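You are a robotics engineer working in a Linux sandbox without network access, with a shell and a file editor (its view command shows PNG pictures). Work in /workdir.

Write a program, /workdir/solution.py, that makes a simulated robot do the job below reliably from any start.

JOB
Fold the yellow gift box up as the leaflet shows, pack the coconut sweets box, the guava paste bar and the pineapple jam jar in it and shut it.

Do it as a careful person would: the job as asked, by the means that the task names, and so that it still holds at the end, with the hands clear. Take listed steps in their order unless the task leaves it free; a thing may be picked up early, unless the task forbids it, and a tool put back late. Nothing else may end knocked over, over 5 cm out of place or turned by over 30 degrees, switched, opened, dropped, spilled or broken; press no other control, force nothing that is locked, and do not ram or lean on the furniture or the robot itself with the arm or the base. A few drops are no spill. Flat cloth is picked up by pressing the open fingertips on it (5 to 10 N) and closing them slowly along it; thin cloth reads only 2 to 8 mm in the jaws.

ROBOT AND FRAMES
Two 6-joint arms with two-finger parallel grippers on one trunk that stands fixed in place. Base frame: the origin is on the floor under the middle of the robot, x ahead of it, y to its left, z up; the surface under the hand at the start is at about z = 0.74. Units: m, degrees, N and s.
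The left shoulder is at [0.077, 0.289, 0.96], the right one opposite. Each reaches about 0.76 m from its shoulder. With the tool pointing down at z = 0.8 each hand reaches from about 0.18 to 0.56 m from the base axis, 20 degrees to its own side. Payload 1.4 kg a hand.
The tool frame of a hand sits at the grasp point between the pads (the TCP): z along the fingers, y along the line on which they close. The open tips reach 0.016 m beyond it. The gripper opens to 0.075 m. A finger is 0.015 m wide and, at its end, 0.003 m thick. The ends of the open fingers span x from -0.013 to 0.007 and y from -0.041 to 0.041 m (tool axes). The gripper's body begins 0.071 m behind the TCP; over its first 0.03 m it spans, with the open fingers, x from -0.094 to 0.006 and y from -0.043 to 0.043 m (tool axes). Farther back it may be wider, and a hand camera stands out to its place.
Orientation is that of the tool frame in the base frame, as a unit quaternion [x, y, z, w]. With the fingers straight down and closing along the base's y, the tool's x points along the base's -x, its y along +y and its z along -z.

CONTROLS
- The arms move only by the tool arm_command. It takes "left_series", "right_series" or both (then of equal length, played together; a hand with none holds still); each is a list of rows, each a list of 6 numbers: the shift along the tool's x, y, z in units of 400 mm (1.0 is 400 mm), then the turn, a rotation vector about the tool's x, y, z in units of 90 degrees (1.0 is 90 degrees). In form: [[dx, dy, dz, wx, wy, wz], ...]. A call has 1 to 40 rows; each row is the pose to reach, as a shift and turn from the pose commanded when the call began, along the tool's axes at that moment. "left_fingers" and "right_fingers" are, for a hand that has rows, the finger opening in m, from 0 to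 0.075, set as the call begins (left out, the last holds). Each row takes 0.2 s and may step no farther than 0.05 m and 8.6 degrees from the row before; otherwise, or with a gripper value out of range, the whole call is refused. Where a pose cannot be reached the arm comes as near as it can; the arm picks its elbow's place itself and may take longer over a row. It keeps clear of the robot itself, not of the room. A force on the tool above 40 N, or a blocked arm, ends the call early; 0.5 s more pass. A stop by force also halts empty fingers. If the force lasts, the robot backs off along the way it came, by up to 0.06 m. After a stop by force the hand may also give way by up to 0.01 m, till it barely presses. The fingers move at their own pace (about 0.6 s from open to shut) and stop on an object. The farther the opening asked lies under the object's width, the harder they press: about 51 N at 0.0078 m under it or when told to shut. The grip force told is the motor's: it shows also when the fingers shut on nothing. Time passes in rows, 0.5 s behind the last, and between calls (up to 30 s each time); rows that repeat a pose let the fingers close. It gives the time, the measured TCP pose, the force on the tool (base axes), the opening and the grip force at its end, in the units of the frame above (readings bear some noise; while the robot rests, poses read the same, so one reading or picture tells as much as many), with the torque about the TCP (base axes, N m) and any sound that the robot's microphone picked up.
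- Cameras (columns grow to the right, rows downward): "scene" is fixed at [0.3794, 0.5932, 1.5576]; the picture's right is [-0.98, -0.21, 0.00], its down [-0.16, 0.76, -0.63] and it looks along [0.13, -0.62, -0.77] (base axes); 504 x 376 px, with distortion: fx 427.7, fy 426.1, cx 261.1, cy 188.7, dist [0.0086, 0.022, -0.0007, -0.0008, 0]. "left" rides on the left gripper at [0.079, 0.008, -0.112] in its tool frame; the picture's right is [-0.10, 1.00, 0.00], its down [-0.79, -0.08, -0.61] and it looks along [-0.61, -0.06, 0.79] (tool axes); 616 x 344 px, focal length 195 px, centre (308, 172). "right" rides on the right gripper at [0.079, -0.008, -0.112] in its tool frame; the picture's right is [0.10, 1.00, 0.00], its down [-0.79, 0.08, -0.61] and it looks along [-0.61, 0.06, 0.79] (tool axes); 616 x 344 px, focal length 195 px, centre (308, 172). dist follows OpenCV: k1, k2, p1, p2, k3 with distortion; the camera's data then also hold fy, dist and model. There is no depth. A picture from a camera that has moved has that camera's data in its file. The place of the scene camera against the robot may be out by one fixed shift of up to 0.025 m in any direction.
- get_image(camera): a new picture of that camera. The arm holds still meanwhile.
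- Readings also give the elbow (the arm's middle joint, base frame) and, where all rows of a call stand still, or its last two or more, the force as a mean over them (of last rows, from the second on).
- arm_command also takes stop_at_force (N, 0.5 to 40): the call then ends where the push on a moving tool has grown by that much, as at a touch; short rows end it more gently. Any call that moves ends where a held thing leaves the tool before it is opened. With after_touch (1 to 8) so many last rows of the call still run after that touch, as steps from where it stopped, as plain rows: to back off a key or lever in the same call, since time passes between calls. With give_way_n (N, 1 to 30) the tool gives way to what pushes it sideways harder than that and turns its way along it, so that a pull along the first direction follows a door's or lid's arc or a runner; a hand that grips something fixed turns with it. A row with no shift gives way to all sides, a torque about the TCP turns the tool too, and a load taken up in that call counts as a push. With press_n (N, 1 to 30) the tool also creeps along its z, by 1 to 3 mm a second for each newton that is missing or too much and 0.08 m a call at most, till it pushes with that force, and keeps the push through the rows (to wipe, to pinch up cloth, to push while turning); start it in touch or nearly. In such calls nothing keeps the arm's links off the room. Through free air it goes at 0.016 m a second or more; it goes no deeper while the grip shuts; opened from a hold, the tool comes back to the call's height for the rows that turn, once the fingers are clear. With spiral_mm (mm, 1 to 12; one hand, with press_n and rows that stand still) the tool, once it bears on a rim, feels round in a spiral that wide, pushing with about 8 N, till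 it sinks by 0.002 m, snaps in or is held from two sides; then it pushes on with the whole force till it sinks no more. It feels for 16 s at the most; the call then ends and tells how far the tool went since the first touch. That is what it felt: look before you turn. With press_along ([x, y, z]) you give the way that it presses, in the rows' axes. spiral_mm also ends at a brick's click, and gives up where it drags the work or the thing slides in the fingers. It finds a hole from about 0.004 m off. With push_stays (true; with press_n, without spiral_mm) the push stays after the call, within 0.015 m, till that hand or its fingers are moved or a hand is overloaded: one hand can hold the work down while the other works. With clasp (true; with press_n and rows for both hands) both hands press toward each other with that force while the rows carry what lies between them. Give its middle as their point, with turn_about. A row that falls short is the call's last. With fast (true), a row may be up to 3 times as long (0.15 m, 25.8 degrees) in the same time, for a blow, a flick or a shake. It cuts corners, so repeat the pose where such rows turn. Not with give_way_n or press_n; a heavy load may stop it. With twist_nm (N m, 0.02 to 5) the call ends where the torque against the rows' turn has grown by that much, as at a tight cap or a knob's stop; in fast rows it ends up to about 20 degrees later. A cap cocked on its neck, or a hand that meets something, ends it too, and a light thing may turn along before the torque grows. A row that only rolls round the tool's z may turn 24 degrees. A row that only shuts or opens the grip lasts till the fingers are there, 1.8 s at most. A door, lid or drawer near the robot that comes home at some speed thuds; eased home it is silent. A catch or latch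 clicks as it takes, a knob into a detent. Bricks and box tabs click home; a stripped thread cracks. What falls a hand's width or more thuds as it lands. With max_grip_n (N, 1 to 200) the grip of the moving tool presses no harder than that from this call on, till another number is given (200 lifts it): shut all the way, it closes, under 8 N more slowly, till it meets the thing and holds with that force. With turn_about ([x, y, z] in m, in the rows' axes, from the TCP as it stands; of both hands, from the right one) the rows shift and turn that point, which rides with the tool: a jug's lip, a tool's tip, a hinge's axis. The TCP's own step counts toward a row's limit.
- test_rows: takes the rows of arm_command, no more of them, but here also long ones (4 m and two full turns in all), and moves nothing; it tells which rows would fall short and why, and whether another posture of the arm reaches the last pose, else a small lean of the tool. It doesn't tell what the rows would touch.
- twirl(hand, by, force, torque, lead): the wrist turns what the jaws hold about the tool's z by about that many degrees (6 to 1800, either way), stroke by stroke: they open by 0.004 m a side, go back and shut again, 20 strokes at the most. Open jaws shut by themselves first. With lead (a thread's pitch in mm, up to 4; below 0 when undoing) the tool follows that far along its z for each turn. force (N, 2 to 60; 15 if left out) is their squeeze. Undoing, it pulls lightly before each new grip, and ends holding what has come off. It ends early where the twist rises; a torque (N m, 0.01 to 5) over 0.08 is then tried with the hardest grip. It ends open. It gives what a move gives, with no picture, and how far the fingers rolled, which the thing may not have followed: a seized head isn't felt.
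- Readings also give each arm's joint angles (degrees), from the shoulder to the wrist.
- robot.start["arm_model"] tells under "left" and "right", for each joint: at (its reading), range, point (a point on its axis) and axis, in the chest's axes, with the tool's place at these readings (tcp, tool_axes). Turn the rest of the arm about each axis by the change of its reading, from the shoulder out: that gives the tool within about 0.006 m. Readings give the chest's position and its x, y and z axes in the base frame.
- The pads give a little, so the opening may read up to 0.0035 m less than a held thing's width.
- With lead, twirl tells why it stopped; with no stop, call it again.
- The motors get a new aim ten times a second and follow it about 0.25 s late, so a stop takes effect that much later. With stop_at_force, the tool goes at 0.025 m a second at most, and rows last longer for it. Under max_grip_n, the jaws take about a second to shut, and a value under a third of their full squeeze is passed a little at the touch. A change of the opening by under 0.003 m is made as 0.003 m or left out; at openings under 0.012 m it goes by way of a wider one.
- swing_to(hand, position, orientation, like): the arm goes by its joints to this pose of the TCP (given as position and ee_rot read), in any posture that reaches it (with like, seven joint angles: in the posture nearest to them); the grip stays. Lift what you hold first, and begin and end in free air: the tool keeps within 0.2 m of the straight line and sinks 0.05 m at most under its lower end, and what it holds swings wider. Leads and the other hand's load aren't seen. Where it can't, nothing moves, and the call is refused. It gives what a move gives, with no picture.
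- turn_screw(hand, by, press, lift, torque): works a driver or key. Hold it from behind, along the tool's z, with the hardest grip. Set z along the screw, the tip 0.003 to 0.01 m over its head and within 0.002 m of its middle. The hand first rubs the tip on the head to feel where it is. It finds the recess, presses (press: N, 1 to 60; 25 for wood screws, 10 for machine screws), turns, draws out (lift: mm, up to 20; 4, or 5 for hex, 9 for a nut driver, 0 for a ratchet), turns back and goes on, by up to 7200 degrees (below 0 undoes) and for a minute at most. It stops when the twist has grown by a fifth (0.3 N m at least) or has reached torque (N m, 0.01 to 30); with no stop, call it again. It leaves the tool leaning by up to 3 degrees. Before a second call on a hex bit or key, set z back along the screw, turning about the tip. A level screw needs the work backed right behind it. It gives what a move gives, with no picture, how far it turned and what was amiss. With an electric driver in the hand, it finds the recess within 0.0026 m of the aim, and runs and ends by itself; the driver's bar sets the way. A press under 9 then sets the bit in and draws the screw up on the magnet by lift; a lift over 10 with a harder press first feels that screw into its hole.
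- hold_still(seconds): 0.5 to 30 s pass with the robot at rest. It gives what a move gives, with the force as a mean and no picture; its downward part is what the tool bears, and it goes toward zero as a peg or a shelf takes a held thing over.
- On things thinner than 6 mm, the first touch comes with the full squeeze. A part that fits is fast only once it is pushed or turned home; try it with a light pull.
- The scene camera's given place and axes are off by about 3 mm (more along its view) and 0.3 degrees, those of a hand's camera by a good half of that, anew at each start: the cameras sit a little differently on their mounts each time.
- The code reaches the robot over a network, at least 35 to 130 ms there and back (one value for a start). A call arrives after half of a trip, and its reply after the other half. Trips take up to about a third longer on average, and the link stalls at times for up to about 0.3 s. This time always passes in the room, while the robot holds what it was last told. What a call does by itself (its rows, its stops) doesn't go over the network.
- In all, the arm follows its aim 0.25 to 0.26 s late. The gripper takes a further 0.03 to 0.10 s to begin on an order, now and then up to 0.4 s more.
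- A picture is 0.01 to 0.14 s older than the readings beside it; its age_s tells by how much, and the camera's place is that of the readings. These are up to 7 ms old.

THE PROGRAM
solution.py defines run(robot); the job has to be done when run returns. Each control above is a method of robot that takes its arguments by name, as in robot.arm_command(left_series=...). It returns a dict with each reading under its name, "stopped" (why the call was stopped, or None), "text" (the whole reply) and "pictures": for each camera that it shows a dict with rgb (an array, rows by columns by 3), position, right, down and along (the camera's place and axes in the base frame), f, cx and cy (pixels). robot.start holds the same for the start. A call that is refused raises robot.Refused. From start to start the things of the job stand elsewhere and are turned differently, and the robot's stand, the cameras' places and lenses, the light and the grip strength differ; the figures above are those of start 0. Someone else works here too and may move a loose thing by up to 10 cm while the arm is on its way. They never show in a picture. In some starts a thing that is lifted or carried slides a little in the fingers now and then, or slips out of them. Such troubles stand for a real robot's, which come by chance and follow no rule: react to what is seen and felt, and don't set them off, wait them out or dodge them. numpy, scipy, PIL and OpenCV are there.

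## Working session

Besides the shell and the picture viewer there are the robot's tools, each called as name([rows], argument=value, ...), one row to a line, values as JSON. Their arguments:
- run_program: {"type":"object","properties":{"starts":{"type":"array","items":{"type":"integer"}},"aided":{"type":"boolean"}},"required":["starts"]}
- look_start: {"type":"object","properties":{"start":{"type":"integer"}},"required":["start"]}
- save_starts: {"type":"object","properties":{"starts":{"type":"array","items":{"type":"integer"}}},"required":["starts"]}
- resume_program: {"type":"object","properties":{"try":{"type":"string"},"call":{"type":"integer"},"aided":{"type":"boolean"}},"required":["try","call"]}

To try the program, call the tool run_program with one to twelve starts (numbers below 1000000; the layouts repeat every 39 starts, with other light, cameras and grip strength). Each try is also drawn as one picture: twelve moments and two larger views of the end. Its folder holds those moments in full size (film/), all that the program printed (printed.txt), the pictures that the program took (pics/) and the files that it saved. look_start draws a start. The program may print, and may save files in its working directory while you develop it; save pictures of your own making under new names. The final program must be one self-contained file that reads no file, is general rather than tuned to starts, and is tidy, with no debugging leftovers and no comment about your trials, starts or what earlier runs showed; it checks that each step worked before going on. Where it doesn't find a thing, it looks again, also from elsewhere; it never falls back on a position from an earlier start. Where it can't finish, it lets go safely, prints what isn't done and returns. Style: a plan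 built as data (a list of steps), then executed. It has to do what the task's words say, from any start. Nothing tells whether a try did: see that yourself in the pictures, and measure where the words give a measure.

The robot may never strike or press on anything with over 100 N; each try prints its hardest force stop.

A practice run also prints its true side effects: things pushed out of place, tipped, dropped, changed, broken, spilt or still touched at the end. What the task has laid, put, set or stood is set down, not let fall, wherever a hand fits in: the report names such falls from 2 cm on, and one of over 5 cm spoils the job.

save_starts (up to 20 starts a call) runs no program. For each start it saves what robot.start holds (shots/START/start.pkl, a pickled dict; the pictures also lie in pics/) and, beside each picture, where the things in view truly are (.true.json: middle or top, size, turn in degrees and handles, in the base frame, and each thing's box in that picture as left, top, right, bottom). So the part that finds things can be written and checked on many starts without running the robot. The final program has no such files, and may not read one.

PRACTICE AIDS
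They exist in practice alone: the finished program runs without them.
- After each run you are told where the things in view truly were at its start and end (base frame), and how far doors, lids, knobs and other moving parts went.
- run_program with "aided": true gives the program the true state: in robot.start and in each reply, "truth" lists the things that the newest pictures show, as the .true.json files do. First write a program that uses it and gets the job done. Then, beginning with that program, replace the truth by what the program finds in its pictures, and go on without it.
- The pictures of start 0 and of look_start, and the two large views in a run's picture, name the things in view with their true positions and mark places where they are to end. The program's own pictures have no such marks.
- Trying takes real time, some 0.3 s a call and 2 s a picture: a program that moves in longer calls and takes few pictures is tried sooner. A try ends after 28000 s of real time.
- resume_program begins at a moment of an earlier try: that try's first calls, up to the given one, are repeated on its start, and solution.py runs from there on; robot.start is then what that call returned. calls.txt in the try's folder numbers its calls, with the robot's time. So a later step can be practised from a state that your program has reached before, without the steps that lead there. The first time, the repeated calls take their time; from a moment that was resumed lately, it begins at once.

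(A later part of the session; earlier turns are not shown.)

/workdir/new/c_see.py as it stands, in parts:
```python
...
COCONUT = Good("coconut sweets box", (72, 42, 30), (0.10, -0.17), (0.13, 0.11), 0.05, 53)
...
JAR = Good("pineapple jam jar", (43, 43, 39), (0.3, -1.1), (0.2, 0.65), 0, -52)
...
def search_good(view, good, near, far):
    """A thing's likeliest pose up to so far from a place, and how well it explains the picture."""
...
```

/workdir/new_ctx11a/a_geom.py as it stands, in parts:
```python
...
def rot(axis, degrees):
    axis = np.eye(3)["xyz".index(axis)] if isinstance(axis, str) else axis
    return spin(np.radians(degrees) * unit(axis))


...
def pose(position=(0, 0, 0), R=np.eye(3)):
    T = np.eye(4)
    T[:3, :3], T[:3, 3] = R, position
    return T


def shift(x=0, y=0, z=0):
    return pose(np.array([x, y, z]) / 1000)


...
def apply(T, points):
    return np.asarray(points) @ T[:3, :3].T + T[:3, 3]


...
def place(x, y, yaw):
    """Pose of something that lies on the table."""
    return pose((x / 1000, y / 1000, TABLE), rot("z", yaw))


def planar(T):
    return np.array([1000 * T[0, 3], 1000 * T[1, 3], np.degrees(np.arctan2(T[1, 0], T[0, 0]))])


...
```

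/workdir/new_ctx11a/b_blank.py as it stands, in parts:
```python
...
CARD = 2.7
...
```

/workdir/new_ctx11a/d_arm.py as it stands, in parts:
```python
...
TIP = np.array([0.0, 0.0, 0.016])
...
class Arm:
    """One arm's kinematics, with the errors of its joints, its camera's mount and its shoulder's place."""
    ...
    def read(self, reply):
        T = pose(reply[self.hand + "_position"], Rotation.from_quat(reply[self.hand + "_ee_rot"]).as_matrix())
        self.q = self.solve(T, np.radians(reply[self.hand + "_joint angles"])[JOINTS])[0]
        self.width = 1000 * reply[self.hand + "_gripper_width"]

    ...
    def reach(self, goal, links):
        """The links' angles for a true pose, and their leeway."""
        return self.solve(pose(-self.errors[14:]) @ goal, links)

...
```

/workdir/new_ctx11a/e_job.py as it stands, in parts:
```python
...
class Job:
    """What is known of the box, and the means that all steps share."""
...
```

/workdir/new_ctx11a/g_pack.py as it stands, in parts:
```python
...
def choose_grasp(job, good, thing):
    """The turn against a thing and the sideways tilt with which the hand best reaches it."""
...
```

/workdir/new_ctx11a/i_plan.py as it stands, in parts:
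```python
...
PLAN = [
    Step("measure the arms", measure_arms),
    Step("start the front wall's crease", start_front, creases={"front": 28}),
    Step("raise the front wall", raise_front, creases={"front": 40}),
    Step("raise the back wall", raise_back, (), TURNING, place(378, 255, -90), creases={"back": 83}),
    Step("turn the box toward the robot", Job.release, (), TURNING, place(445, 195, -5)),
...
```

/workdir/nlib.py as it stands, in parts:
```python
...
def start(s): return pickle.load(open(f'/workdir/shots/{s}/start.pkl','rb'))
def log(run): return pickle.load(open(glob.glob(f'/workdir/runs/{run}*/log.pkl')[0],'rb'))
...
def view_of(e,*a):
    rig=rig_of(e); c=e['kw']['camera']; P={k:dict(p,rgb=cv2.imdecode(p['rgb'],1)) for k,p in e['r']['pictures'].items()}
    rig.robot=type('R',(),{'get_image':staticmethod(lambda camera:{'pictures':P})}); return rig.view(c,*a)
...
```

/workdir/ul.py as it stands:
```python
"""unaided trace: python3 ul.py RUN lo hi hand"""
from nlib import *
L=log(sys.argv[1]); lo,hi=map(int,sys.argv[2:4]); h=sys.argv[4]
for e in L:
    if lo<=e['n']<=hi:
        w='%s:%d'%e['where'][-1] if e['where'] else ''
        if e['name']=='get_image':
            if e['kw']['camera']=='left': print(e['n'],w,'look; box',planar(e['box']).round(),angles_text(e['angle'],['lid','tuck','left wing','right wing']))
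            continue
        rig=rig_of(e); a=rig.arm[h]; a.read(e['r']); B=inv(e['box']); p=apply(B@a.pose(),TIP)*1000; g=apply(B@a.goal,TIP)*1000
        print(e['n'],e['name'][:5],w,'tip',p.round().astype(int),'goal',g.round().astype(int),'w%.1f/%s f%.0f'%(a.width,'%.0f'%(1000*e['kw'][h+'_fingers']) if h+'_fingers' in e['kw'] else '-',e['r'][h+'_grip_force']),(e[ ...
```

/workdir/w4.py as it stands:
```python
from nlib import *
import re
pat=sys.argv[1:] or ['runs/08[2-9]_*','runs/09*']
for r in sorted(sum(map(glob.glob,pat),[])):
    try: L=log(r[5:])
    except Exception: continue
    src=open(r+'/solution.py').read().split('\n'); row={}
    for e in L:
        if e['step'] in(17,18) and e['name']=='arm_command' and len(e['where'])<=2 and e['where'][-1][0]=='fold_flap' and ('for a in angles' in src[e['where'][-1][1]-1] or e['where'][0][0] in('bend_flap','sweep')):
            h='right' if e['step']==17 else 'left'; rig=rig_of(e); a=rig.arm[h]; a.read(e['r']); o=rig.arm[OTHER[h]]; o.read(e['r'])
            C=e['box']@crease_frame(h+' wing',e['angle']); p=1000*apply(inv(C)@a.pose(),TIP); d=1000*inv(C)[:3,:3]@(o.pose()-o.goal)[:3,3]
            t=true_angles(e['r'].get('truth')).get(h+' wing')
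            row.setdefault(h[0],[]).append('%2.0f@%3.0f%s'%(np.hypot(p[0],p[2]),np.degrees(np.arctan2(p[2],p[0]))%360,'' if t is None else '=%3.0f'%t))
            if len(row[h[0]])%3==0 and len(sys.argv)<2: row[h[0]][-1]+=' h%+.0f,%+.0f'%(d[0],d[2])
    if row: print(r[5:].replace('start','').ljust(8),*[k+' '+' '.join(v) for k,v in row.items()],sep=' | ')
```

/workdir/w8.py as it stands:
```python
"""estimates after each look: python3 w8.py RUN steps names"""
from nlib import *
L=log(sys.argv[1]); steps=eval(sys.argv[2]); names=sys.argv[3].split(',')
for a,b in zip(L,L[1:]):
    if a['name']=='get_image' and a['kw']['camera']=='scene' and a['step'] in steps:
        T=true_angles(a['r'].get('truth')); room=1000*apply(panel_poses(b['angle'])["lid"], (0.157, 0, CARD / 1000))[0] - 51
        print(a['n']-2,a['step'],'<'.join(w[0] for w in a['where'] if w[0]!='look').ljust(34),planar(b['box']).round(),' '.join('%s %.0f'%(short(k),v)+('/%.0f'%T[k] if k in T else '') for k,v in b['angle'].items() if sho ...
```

View /workdir/v/a.png

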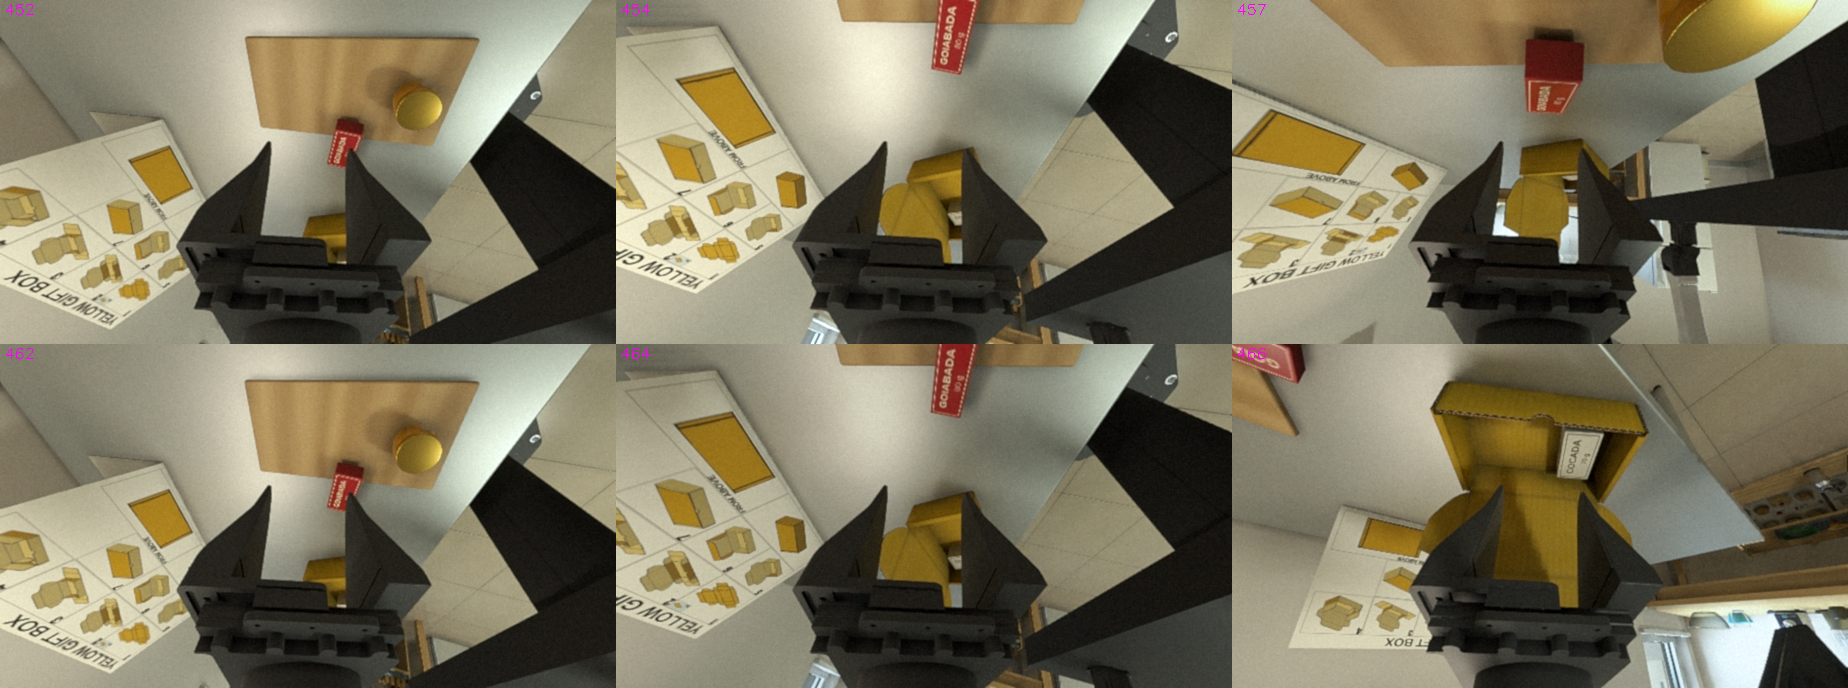

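```bash
cd /workdir && cat > wa.py <<'E'
"""where the goods stood after being set down"""
from nlib import *
for r in sorted(sum((glob.glob('runs/'+p) for p in sys.argv[1:]),[])):
    out=[]
    for e in log(r[5:]):
        if e['name']=='get_image' and e['step'] in(13,14,15) and [w[0] for w in e['where']]==['pack']:
            v=view_of(e); g=PLAN[e['step']].arguments[0]; T,s=search_good(v,g,e['box']@shift(3,g.slot,CARD),30); p=planar(inv(e['box'])@T)-(3,g.slot,0)
            out.append('%s %.2f (%.0f,%.0f,%.0f)'%(g.name[0],s,p[0],p[1],0 if g is JAR else (p[2]+90)%180-90))
    print(r[5:],*out,sep='  ')
E
python3 wa.py '095*' '096*' '089*'
```

```text
089_start201
089_start206  c 0.89 (-8,-7,2)  g 0.73 (-2,-5,-1)  p 0.83 (3,1,0)
089_start207  c 0.88 (-2,-5,4)  g 0.74 (-5,-2,-2)  p 0.78 (-2,2,0)
089_start208  c 0.96 (2,-5,2)  g 0.68 (-1,-1,1)  p 0.75 (2,3,0)
089_start209  c 0.89 (-9,-7,1)  g 0.68 (-3,-3,0)  p 0.76 (-2,3,0)
089_start210  c 0.84 (-7,-4,0)  g 0.67 (-2,-2,1)  p 0.72 (-1,4,0)
089_start211  c 0.88 (-8,-5,3)  g 0.69 (-0,-4,-0)  p 0.59 (12,5,0)
089_start212  c 0.88 (-5,-5,2)  g 0.61 (-2,-1,3)  p 0.73 (7,0,0)
095_start213  c 0.88 (-8,-6,1)  g 0.65 (-2,-1,1)  p 0.75 (-1,3,0)
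095_start214  c 0.86 (-5,-6,-1)  g 0.73 (-2,-3,0)  p 0.79 (0,3,0)
095_start215  c 0.89 (-10,-7,4)  g 0.64 (-9,-4,0)  p 0.72 (6,2,0)
095_start216  c 0.61 (4,3,2)  g 0.60 (-5,-1,0)  p 0.76 (-2,4,0)
095_start217  c 0.88 (-8,-5,1)  g 0.70 (-2,-3,1)  p 0.80 (4,5,0)
095_start218  c 0.89 (-5,-7,3)  g 0.67 (-4,-2,0)  p 0.78 (-1,1,0)
095_start219  c 0.86 (-12,-5,1)  g 0.64 (-4,-2,2)  p 0.74 (1,2,0)
095_start220  c 0.86 (-7,-7,1)  g 0.69 (-5,-3,-1)  p 0.75 (-3,2,0)
096_start221  c 0.87 (-10,-6,2)  g 0.73 (13,0,0)  p 0.77 (-3,2,0)
096_start222  c 0.87 (-10,-7,4)  c 0.88 (-3,-4,3)  g 0.60 (-1,-2,0)  g 0.61 (-4,-2,1)  p 0.78 (1,4,0)
096_start223  c 0.88 (-2,-4,1)  g 0.67 (-2,-2,4)  p 0.73 (2,3,0)
096_start224
096_start225  c 0.89 (-9,-7,3)
096_start226  c 0.89 (-11,-7,1)  g 0.63 (-1,-1,0)  p 0.80 (6,3,0)
096_start227
096_start228  c 0.87 (-6,-6,2)  g 0.77 (1,-1,1)  p 0.78 (3,3,0)
096_start229  c 0.88 (-5,-6,4)  g 0.73 (2,-2,0)  p 0.81 (7,1,0)
096_start230  c 0.88 (-5,-5,0)  g 0.73 (-6,-3,-1)  p 0.78 (-6,5,0)
```

```bash
cd /workdir && python3 w4.py 'runs/096*'; python3 w8.py 096_start221 "(17,)" Rw,lid; python3 w8.py 096_start227 "(11,12)" Ro,Ri,lid,back; python3 ul.py 096_start227 376 398 right;  python3 ul.py 096_start227 416 422 right
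```

```text
096_221  | r 33@ 42 23@ 80  9@169 41@ 61 31@100 31@153 | l 31@ 38 33@ 99 31@152
096_222  | r 35@ 42 35@ 98 30@149 | l 33@ 38 34@ 99 31@161
096_223  | r 34@ 41 29@ 91 29@151 | l 32@ 37 34@100 30@152
096_226  | r 35@ 36 29@ 87 28@148 | l 34@ 39 36@ 99 31@147
096_228  | r 34@ 39 33@ 95 28@152 | l 31@ 37 31@100 30@151
096_229  | r 32@ 36 34@102 33@154 | l 31@ 36 34@101 31@153
096_230  | r 32@ 33 33@ 95 28@150 | l 31@ 36 36@102 32@154
485 17 approach<pinch<hold<prepare        [400.  31.   1.] lid 2 Rw 0 room 4.4
494 17 approach<fold_flap                 [397.  30.   1.] lid 2 Rw 0 room 4.4
505 17 fold_flap                          [392.  44.  -0.] lid 2 Rw 54 room 4.4
515 17                                    [390.  33.   0.] lid 1 Rw 54 room 5.4
519 17 approach<pinch<hold<prepare        [391.  34.   0.] lid 1 Rw 52 room 4.8
528 17 approach<fold_flap                 [391.  32.   0.] lid 1 Rw 49 room 4.8
539 17 fold_flap                          [392.  33.   1.] lid 1 Rw 102 room 4.8
346 11 approach<pinch<hold<prepare        [459. 157.   4.] back 89 lid 2 Ro 0 Ri 0 room 4.5
353 11 carry<hold<prepare                 [433. 212.   5.] back 89 lid 2 Ro 0 Ri 0 room 4.5
358 11 approach<raise_side                [432. 212.   5.] back 89 lid 1 Ro 0 Ri 0 room 4.8
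367 11 raise_side                         [424. 213.   5.] back 89 lid 1 Ro 35 Ri 0 room 4.7
371 12 is_rolled<lock_side                [427. 212.   5.] back 89 lid 1 Ro 43 Ri 0 room 4.7
375 12 approach<roll_straight<lock_side   [428. 212.   5.] back 89 lid 1 Ro 43 Ri 0 room 4.6
400 12 approach<pinch<hold<prepare        [433. 210.   5.] back 89 lid 2 Ro 89 Ri 97 room 4.2
407 12 is_rolled<lock_side                [432. 210.   5.] back 89 lid 2 Ro 102 Ri 0 room 3.8
411 12 approach<roll_straight<lock_side   [430. 209.   5.] back 89 lid 2 Ro 102 Ri 0 room 3.8
427 12 approach<pinch<hold<prepare        [431. 212.   5.] back 89 lid 2 Ro 104 Ri 0 room 4.2
434 12 is_rolled<lock_side                [431. 211.   5.] back 89 lid 2 Ro 78 Ri 0 room 3.9
438 12 approach<roll_straight<lock_side   [428. 211.   4.] back 89 lid 2 Ro 78 Ri 0 room 4.1
378 arm_c lock_side:1205 tip [ -14 -142   70] goal [ -15 -139   74] w0.0/- f0 
379 arm_c lock_side:1205 tip [ -16 -118   80] goal [ -15 -121   77] w11.9/12 f0 
380 arm_c lock_side:1205 tip [ -14 -102   77] goal [ -15 -102   75] w24.0/24 f0 
381 arm_c lock_side:1205 tip [-13 -93  71] goal [-15 -95  66] w35.9/36 f0 
382 arm_c lock_side:1205 tip [-12 -87  60] goal [-15 -90  54] w46.2/46 f1 
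383 arm_c lock_side:1205 tip [-14 -89  36] goal [-15 -86  42] w49.1/48 f1 
384 arm_c lock_side:1205 tip [-14 -88  32] goal [-15 -85  35] w42.9/43 f3 
385 arm_c lock_side:1205 tip [-14 -88  26] goal [-15 -85  30] w38.9/39 f1 
386 arm_c lock_side:1205 tip [-17 -89  17] goal [-15 -86  25] w32.4/34 f2 
387 arm_c lock_side:1205 tip [-16 -91  17] goal [-15 -89  20] w25.1/27 f9 row 3 (right hand): the held thing left the tool;
388 swing lock_side:1205 tip [-16 -91  18] goal [-15 -89  20] w25.1/- f8 
389 arm_c lock_side:1205 tip [-17 -91  17] goal [-15 -89  20] w25.1/27 f8 
390 arm_c lock_side:1206 tip [-15 -89   9] goal [-15 -95   5] w28.1/- f2 row 5 (right hand): the force on the tool passed 
391 swing lock_side:1206 tip [-15 -89  10] goal [-15 -95   5] w28.1/- f0 
392 arm_c withdraw:824 tip [-16 -83  11] goal [-15 -89  10] w40.2/40 f1 
393 arm_c withdraw:825 tip [ -31 -101   82] goal [ -33 -100   84] w40.2/- f0 
394 arm_c withdraw:827 tip [-132 -432  191] goal [-132 -432  190] w40.2/- f0 
395 arm_c withdraw:822 tip [-133 -432  191] goal [-132 -432  190] w40.2/- f0 
396 arm_c withdraw:822 tip [-133 -432  191] goal [-132 -432  190] w40.2/- f0 
397 arm_c withdraw:822 tip [-133 -432  191] goal [-132 -432  190] w40.2/- f0 
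398 arm_c withdraw:827 tip [-133 -432  191] goal [-132 -432  190] w40.2/- f0 
416 arm_c lock_side:1205 tip [-18 -98  79] goal [ -15 -102   75] w24.0/24 f0 
417 arm_c lock_side:1205 tip [-17 -91  70] goal [-15 -95  66] w36.2/36 f0 
418 arm_c lock_side:1205 tip [-14 -84  72] goal [-15 -90  54] w45.9/46 f0 
419 arm_c withdraw:824 tip [-10 -78  78] goal [-15 -90  54] w57.5/58 f0 
420 arm_c withdraw:825 tip [ -34 -118  117] goal [ -33 -119  118] w57.8/- f0 
421 arm_c withdraw:827 tip [-136 -431  189] goal [-135 -430  190] w57.8/- f0 
422 arm_c withdraw:822 tip [-136 -431  189] goal [-135 -430  190] w57.8/- f0 
```

```bash
cd /workdir
cat > wb.py <<'E'
"""grasp places per attempt, and the reachable region"""
from nlib import *
for r in sorted(glob.glob('runs/08[79]_*')+glob.glob('runs/09[56]*')):
    if 'no longer' not in open(r+'/printed.txt').read(): continue
    out=[]
    for e in log(r[5:]):
        if e['name']=='get_image' and [w[0] for w in e['where']]==['pick_up','pack']:
            out.append('%d:%s'%(e['step'],(1000*apply(e['arm']['right']['goal'],TIP)[:2]).round().astype(int)))
    print(r[5:],*out)
J=Job.__new__(Job); J.rig=type('R',(),{'arm':{'right':Arm(start(7),'right')}}); J.box=place(410,110,32)
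for yaw in (0,30,60,75,90,105,120,150):
    row=[]
    for y in (-300,-220,-140):
        ok=[]
        for x in range(360,740,10):
            try: choose_grasp(J,COCONUT,pose((x/1000,y/1000,.75),rot('z',yaw))); ok.append(x)
            except Trouble: pass
        row.append('y%d: %s'%(y,(ok[0],ok[-1],len(ok)==(ok[-1]-ok[0])//10+1) if ok else None))
    print(yaw,*row)
E
time python3 wb.py
```

```text
087_start205 13:[ 614 -213] 14:[ 529 -213] 15:[ 449 -219] 15:[ 537 -195]
089_start206 13:[ 604 -125] 13:[ 621 -142] 14:[ 545 -188] 15:[ 474 -224]
095_start219 13:[ 569 -190] 14:[ 492 -224] 15:[ 418 -245] 15:[ 474 -236]
096_start225 13:[ 572 -189] 14:[ 489 -200] 14:[ 474 -134] 14:[ 475 -133]
0 y-300: (360, 710, True) y-220: (360, 710, True) y-140: (360, 700, True)
30 y-300: (360, 720, True) y-220: (360, 720, True) y-140: (360, 700, True)
60 y-300: (360, 710, True) y-220: (360, 710, True) y-140: (360, 700, True)
75 y-300: (360, 680, True) y-220: (360, 690, True) y-140: (360, 690, True)
90 y-300: (360, 650, True) y-220: (360, 660, True) y-140: (360, 660, True)
105 y-300: (360, 680, True) y-220: (360, 660, True) y-140: (360, 630, True)
120 y-300: (360, 710, True) y-220: (360, 690, True) y-140: (360, 660, True)
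150 y-300: (360, 720, True) y-220: (360, 720, True) y-140: (360, 700, True)
real	1m8.213s
user	1m7.329s
sys	0m0.374s
```

```bash
cd /workdir && wc -l new/*.py && cat new/a_geom.py new/b_blank.py
```

```text
  115 new/a_geom.py
   95 new/b_blank.py
  244 new/c_see.py
  203 new/d_arm.py
  258 new/e_job.py
  305 new/f_fold.py
  119 new/g_pack.py
   90 new/h_shut.py
   74 new/i_plan.py
   91 new/z_dev.py
 1594 total
"""Folds a flat gift box with two arms, packs three sweets in it and shuts it.

Poses are 4 x 4 matrices in the base frame, in metres. The box's own frame has u toward the lid, v to its left
and z up; places on the box are written in millimetres and all angles in degrees.
"""
from collections import namedtuple
from contextlib import suppress

import cv2
import numpy as np
from numpy.linalg import inv, norm
from scipy.ndimage import map_coordinates
from scipy.optimize import least_squares
from scipy.spatial.transform import Rotation

HANDS = ("left", "right")
OTHER = {"left": "right", "right": "left"}
SIGN = {"left": 1, "right": -1}
TABLE = 0.74


class Trouble(Exception):
    """A step can't be carried on as it was begun."""


# ------------------------------------------------------------------ geometry

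def unit(v):
    v = np.asarray(v, float)
    return v / (norm(v, axis=-1, keepdims=True) + 1e-12)


def cs(degrees):
    return np.cos(np.radians(degrees)), np.sin(np.radians(degrees))


def way(degrees):
    """Direction in a frame's x-z plane."""
    return np.insert(cs(degrees), 1, 0)


def spin(vector):
    return cv2.Rodrigues(np.array(vector, float))[0]


def rot(axis, degrees):
    axis = np.eye(3)["xyz".index(axis)] if isinstance(axis, str) else axis
    return spin(np.radians(degrees) * unit(axis))


def rotvec(R):
    return Rotation.from_matrix(R[:3, :3]).as_rotvec()


def pose(position=(0, 0, 0), R=np.eye(3)):
    T = np.eye(4)
    T[:3, :3], T[:3, 3] = R, position
    return T


def shift(x=0, y=0, z=0):
    return pose(np.array([x, y, z]) / 1000)


def twist(x):
    return pose(x[:3], spin(x[3:6]))


def apply(T, points):
    return np.asarray(points) @ T[:3, :3].T + T[:3, 3]


def between(A, B, s):
    return pose(A[:3, 3] + s * (B[:3, 3] - A[:3, 3]), A[:3, :3] @ spin(s * rotvec(A[:3, :3].T @ B[:3, :3])))


def gap(A, B):
    """Distance (mm) and turn between two poses."""
    return 1000 * norm(A[:3, 3] - B[:3, 3]), np.degrees(norm(rotvec(A[:3, :3].T @ B[:3, :3])))


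def place(x, y, yaw):
    """Pose of something that lies on the table."""
    return pose((x / 1000, y / 1000, TABLE), rot("z", yaw))


def planar(T):
    return np.array([1000 * T[0, 3], 1000 * T[1, 3], np.degrees(np.arctan2(T[1, 0], T[0, 0]))])


def aim(at, fingers, camera, side=0.0):
    """Hand pose with the fingertips at a place (mm). With side, it is the tip that lies so far along the tool's y."""
    z = unit(fingers)
    y = unit(np.cross(z, camera))
    R = np.stack([np.cross(y, z), y, z], 1)
    return pose((np.array(at) - R @ (0, side, 16)) / 1000, R)


def poke(at, lean, heading, camera):
    """Hand pose with the fingers leaning toward one heading and the camera standing out toward another."""
    R = rot("z", heading) @ rot("y", -lean)
    return aim(at, R @ (0, 0, -1), R @ rot("z", camera - heading) @ (1, 0, 0))


def polar(r, angle, along=0.0, off=0.0):
    """Point in a crease's frame, on a flap that stands at an angle; off is toward the flap's outer face."""
    return r * way(angle) + off * way(angle - 90) + (0, along, 0)


def jaws(angle, r, along, slant=0.0, camera=1, off=0.0, tilt=None, side=0.0):
    """Hand pose in a crease's frame: the fingers lie in the flap's plane, or at tilt, and point at the crease."""
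    R = rot("y", -(angle if tilt is None else tilt)) @ rot("z", slant)
    return aim(polar(r, angle, along, off), R @ (-1, 0, 0), R @ (0, camera, 0), side)


# ------------------------------------------------------------------ the blank

CARD = 2.7
STRAIGHT, CURLED, LOCKED = (0, 0), (55, 60), (83, 97)
Panel = namedtuple("Panel", "parent crease outward outline")


def cut_blank():
    """Every panel with its parent, a point on its crease, the way from there into it, and its outline."""
    def both_halves(half):
        return half + [(u, -v) for u, v in half[::-1]]

    def arc(u, v, r, first, last, count):
        return [(u + r * cs(a)[0], v + r * cs(a)[1]) for a in np.linspace(first, last, count)]

    ear = [(60, 95), (104.5, 95), (103.5, 122), (91, 147), (63, 147), (60, 143.5)]
    inner = [(54, 156.2), (51, 206), (39.5, 206), (39, 209), (20, 209), (19.5, 206)]
    wing = [(109, 87.3), (208, 87.3), (194.5, 129.5), (156, 129.5), (135, 117), (119, 104), (111, 94)]
    panels = {
        "base": Panel(None, None, None, both_halves([(-56.5, 98.2), (56.5, 98.2)])),
        "front": Panel("base", (-56.5, 0), (-1, 0), both_halves([(-56.5, 95), (-107, 95)] + arc(-107, 0, 11, 90, 15, 4))),
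        "back": Panel("base", (56.5, 0), (1, 0), both_halves([(56.5, 95), (107.5, 95)])),
        "lid": Panel("back", (107.5, 0), (1, 0), both_halves([(107.5, 87.3), (216, 87.3)])),
        "tuck": Panel("lid", (216, 0), (1, 0), both_halves([(216, 82.5)] + arc(238.5, 60.5, 22, 90, 0, 5))),
    }
    for side, s in SIGN.items():
        for name, parent, v, outline in (
                ("front ear", "front", 95, [(-u, v) for u, v in ear]),
                ("back ear", "back", 95, ear),
                ("outer", "base", 98.2, [(-57, 98.2), (57, 98.2), (57, 149.3), (-57, 149.3)]),
                ("top", side + " outer", 149.3, [(-54, 149.3), (54, 149.3), (54, 156.2), (-54, 156.2)]),
                ("inner", side + " top", 156.2, inner + [(-u, v) for u, v in inner[::-1]]),
                ("wing", "lid", 87.3, wing)):
            panels[f"{side} {name}"] = Panel(parent, (0, s * v), (0, s), [(u, s * v) for u, v in outline])
    return panels


PANELS = cut_blank()


def panel_poses(angle):
    """How each panel has moved from where it lay in the flat blank."""
    poses = {"base": np.eye(4)}
    for name, panel in list(PANELS.items())[1:]:
        pivot = np.array([*panel.crease, CARD / 2]) / 1000
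        R = rot((panel.outward[1], -panel.outward[0], 0), angle.get(name, 0))
        poses[name] = poses[panel.parent] @ pose(pivot - R @ pivot, R)
    return poses


def side_wall(side, outer, shape):
    return {side + " outer": outer, side + " top": shape[0], side + " inner": shape[1]}


def crease_frame(name, angle):
    """Frame of a panel's crease in the box: x where the panel would lie unfolded, y along the crease."""
    panel = PANELS[name]
    heading = np.degrees(np.arctan2(panel.outward[1], panel.outward[0]))
    return panel_poses(angle)[panel.parent] @ shift(*panel.crease, CARD / 2) @ pose(R=rot("z", heading))


def carried_by(name, parent):
    return name is not None and (name == parent or carried_by(PANELS[name].parent, parent))


def rim_points(outline, spacing=5):
    """Points (m) along a panel's outline on its lower face, and the outline's direction there."""
    points, tangents = [], []
    for a, b in zip(np.array(outline), np.roll(outline, -1, 0)):
        count = max(1, round(norm(b - a) / spacing))
        points += [(*(a + (b - a) * (k + 0.5) / count), 0) for k in range(count)]
        tangents += [(*unit(b - a), 0)] * count
    return np.array(points) / 1000, np.array(tangents)


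def face_points(outline, spacing=14):
    """Points (m) spread evenly over a panel."""
    grid = np.mgrid[-280:281:spacing, -280:281:spacing].reshape(2, -1).T + 0.5
    inside = [(u, v, CARD / 2) for u, v in grid if cv2.pointPolygonTest(np.float32(outline), (u, v), False) > 0]
    return np.reshape(inside, (-1, 3)) / 1000


FACES = {name: face_points(panel.outline) for name, panel in PANELS.items()}
RIMS = {name: rim_points(panel.outline) for name, panel in PANELS.items()}
RIM_PANEL = np.concatenate([[name] * len(rim[0]) for name, rim in RIMS.items()])


def rims(box, angle):
    """The rim points of all panels in the base frame: on the lower and upper faces, and their directions."""
    poses = [(box @ T, RIMS[name]) for name, T in panel_poses(angle).items()]
    lower = np.concatenate([apply(T, rim[0]) for T, rim in poses])
    upper = np.concatenate([apply(T, rim[0] + (0, 0, CARD / 1000)) for T, rim in poses])
    return lower, upper, np.concatenate([rim[1] @ T[:3, :3].T for T, rim in poses])
```

```bash
cd /workdir && cat new/d_arm.py
```

```text
# ------------------------------------------------------------------ the arms

JOINTS = [0, 1, 3, 4, 5, 6]
FRICTION = np.radians([0.31, 1.2, 0.85, 0.70, 0.74, 0.68])
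STIFFNESS = np.array([80.0, 80.0, 80.0, 11.0, 10.0, 10.0])
PLAY = np.radians([0.18, 0.0, 0.0, 0.0, 0.06, 0.08])
ERROR_SPREAD = np.r_[np.radians([0.7, 1, 1, 2, 2, 2, 0.7, 0.5]), [0.002] * 3, [0.003] * 3, [0.004] * 3]
TIP = np.array([0.0, 0.0, 0.016])
NO_PUSH = (0, 0, 0)
CUBE = np.array([(x, y, z) for x in (-1, 1) for y in (-1, 1) for z in (-1, 1)])
FINGER = np.array([(x, y, z) for z, back, thick in ((17, -7, 4), (-52, -80, 24)) for x in (back, 8) for y in (-2, thick)])


class Arm:
    """One arm's kinematics, with the errors of its joints, its camera's mount and its shoulder's place."""

    def __init__(self, start, hand):
        model = start["arm_model"][hand]
        chest = pose(start["chest position"], np.array(start["chest axes"]).T)
        self.hand = hand
        self.q0 = np.radians(model["at"])[JOINTS]
        self.limits = np.radians(model["range"])[JOINTS]
        self.points = apply(chest, np.array(model["point"])[JOINTS])
        self.axes = unit(np.array(model["axis"])[JOINTS] @ chest[:3, :3].T)
        self.home = chest @ pose(model["tcp"], Rotation.from_matrix(np.array(model["tool_axes"]).T).as_matrix())
        self.errors, self.heading, self.push = np.zeros(len(ERROR_SPREAD)), np.zeros(6), np.zeros(3)
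        self.read(start)
        self.command, self.goal = self.chain(self.q)[0], self.pose()
        self.mount = inv(self.command) @ camera_pose(start["pictures"][hand])

    def chain(self, q):
        """The tool's pose, and each joint's place and axis."""
        R, t = np.eye(3), np.zeros(3)
        points, axes = np.empty((6, 3)), np.empty((6, 3))
        for i in range(6):
            points[i], axes[i] = R @ self.points[i] + t, R @ self.axes[i]
            R = R @ spin(self.axes[i] * (q[i] - self.q0[i]))
            t = points[i] - R @ self.points[i]
        return pose(t, R) @ self.home, points, axes

    def solve(self, goal, q):
        """Joint angles for a pose, and how many degrees they keep from their limits (negative: out of reach)."""
        q = np.array(q, float)
        for _ in range(40):
            T, points, axes = self.chain(q)
            miss = np.r_[goal[:3, 3] - T[:3, 3], rotvec(goal[:3, :3] @ T[:3, :3].T)]
            if np.abs(miss).max() < 3e-5:
                q = (q - self.limits.mean(1) + np.pi) % (2 * np.pi) - np.pi + self.limits.mean(1)
                return q, self.leeway(q)
            J = np.vstack([np.cross(axes, T[:3, 3] - points).T, axes.T])
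            dq = np.linalg.solve(J.T @ J + 1e-5 * np.eye(6), J.T @ miss)
            q += dq * min(1.0, 0.3 / np.abs(dq).max())
        return q, -180

    def leeway(self, q):
        return np.degrees(min(*(q - self.limits[:, 0]), *(self.limits[:, 1] - q), q[2] - np.radians(12)))

    def read(self, reply):
        T = pose(reply[self.hand + "_position"], Rotation.from_quat(reply[self.hand + "_ee_rot"]).as_matrix())
        self.q = self.solve(T, np.radians(reply[self.hand + "_joint angles"])[JOINTS])[0]
        self.width = 1000 * reply[self.hand + "_gripper_width"]

    def bias(self, q, heading):
        """How far the links stand from the motors' readings: offsets, play and the wrist's sag."""
        T, points, axes = self.chain(q)
        load = np.sum(np.cross(apply(T, (-0.04, 0, -0.1)) - points[3:5], (0, 0, -9.0)) * axes[3:5], axis=1)
        return self.errors[:6] - PLAY * heading + np.r_[0, 0, 0, (self.errors[6:8] + (0.008, 0)) * load, 0]

    def links(self):
        return self.q + self.bias(self.q, self.heading)

    def pose(self, links=None):
        """The tool's true pose."""
        return pose(self.errors[14:]) @ self.chain(self.links() if links is None else links)[0]

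    def lag(self):
        """How far (mm) the tool has stayed behind its goal."""
        return gap(self.pose(), self.goal)[0]

    def reach(self, goal, links):
        """The links' angles for a true pose, and their leeway."""
        return self.solve(pose(-self.errors[14:]) @ goal, links)

    def camera(self, q, heading):
        return self.pose(q + self.bias(q, heading)) @ self.mount @ twist(self.errors[8:14])

    def hulls(self):
        """Sets of points whose convex hulls cover the arm."""
        T = self.pose()
        joints = [*self.chain(self.links())[1][1:], apply(T, (-0.044, 0, -0.11))]
        links = [np.r_[a + 0.04 * CUBE, b + 0.04 * CUBE] for a, b in zip(joints, joints[1:])]
        hand = [(FINGER + (0, self.width / 2, 0)) * (1, s, 1) for s in (1, -1)] + [CUBE * (53, 44, 16) - (46, 0, 70)]
        return links + [apply(T, part / 1000) for part in hand]

    def commands(self, goals, pushes):
        """Commanded poses that make the tool follow true poses, and push, despite the joints' friction and give."""
        q, heading, links, commands = self.q.copy(), self.heading.copy(), self.links(), []
        for goal, push in zip(goals, pushes):
            links, leeway = self.reach(goal, links)
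            wanted = links - self.bias(links - self.errors[:6], heading)
            moving = np.abs(wanted - q) > np.radians(0.1)
            heading, q = np.where(moving, np.sign(wanted - q), heading), np.where(moving, wanted, q)
            _, points, axes = self.chain(q)
            target = q + FRICTION * heading + np.sum(np.cross(apply(goal, TIP) - points, push) * axes, axis=1) / STIFFNESS
            if leeway < -90 or self.leeway(target) < -4:
                raise Trouble(f"the {self.hand} arm can't reach {np.round(goal[:3, 3], 3)}")
            commands.append(self.chain(np.clip(target, self.limits[:, 0] + 0.01, self.limits[:, 1] - 0.01))[0])
        return commands, heading

    def route(self, goal):
        """Poses that lead to a goal with all joints turning evenly."""
        links = self.reach(self.goal, self.links())[0]
        end = max((self.reach(goal, q) for q in (links, self.q0)), key=lambda found: found[1])[0]
        return [self.pose(links + s * (end - links)) for s in np.linspace(0, 1, 7)[1:-1]] + [goal]


def in_step(paths, step, turn):
    """Cut the hands' paths, which have equally many poses, into steps of limited length (mm) and turn."""
    cut = {hand: [] for hand in paths}
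    for i in range(1, min(map(len, paths.values()))):
        count = int(np.max([np.divide(gap(*path[i - 1:i + 1]), (step, turn)) for path in paths.values()])) + 1
        for hand, path in paths.items():
            cut[hand] += [between(path[i - 1], path[i], (k + 1) / count) for k in range(count)]
    return cut


class Rig:
    """Both arms, the cameras and the link to the robot."""

    def __init__(self, robot):
        self.robot, self.reply, self.clicks = robot, robot.start, 0
        self.arm = {hand: Arm(robot.start, hand) for hand in HANDS}
        self.scene = camera_pose(robot.start["pictures"]["scene"])

    def call(self, control, **arguments):
        try:
            self.reply = getattr(self.robot, control)(**arguments)
        except self.robot.Refused as refusal:
            raise Trouble(f"the robot refused: {refusal}") from None
        self.clicks += self.reply["text"].count("click")
        for arm in self.arm.values():
            arm.read(self.reply)

    def wait(self, seconds):
        self.call("hold_still", seconds=seconds)

    def view(self, camera, doubt=(1.5, 0.25)):
        picture = self.robot.get_image(camera=camera)["pictures"][camera]
        arm = self.arm.get(camera)
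        T = arm.camera(arm.q, arm.heading) if arm else self.scene
        hulls = [hull for other in self.arm.values() for hull in other.hulls()[5 * (other is arm):]]
        return View(picture, T, doubt, hulls)

    def move(self, paths, openings=None, pushes=None, step=25, turn=5, hold=1, load=0, **options):
        """Take the hands through true poses together, setting their openings (mm) and pushes (N) on the way.

        Load is the least opening at which a carried thing counts as still held."""
        count = max(map(len, paths.values()))
        goals = in_step({h: [self.arm[h].goal] + p + p[-1:] * (count - len(p)) for h, p in paths.items()}, step, turn)
        pushes = {hand: np.array((pushes or {}).get(hand, self.arm[hand].push), float) for hand in paths}
        options.update({hand + "_fingers": float(np.clip(mm, 0, 75)) / 1000 for hand, mm in (openings or {}).items()})
        for _ in range(4):
            if self.follow(goals, pushes, hold, options):
                return
            stopped = self.reply["stopped"] or "out of reach"
            self.resync(paths)
            if "left the tool" not in stopped or any(self.arm[hand].width < load - 1 for hand in paths):
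                break
            misses = [[gap(self.arm[hand].goal, T) for T in path] for hand, path in goals.items()]
            goals = {hand: path[np.argmin(np.sum(misses, (0, 2))):] for hand, path in goals.items()}
        raise Trouble(f"the move was stopped: {stopped}")

    def follow(self, goals, pushes, hold, options):
        plans = {h: self.arm[h].commands(p, np.linspace(self.arm[h].push, pushes[h], len(p) + 1)[1:]) for h, p in goals.items()}
        rows = in_step({hand: [self.arm[hand].command] + plan[0] + plan[0][-1:] * hold for hand, plan in plans.items()}, 48, 8.3)
        for hand in goals:
            arm = self.arm[hand]
            arm.goal, arm.heading, arm.push = goals[hand][-1], plans[hand][1], pushes[hand]
        while all(rows.values()):
            steps = {hand: [inv(self.arm[hand].command) @ T for T in part[:40]] for hand, part in rows.items()}
            count = min(next((i for i, D in enumerate(part) if norm(rotvec(D)) > 2.7), len(part)) for part in steps.values())
            series = {hand + "_series": [np.r_[D[:3, 3] / 0.4, rotvec(D) / (np.pi / 2)].tolist() for D in part[:count]]
                      for hand, part in steps.items()}
            self.call("arm_command", **series, **options)
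            if self.reply["stopped"] or "out of reach" in self.reply["text"]:
                return False
            for hand, part in rows.items():
                self.arm[hand].command, rows[hand] = part[count - 1], part[count:]
        return True

    def resync(self, moved):
        """Rows count from the commanded poses, which a stop leaves uncertain: set them to where the hands are."""
        for hand, arm in self.arm.items():
            arm.command, arm.push, now = arm.chain(arm.q)[0], np.zeros(3), self.reply
            if hand in moved:
                try:
                    self.call("swing_to", hand=hand, position=now[hand + "_position"], orientation=now[hand + "_ee_rot"],
                              like=now[hand + "_joint angles"])
                except Trouble:
                    pass
                arm.goal = arm.pose()
```

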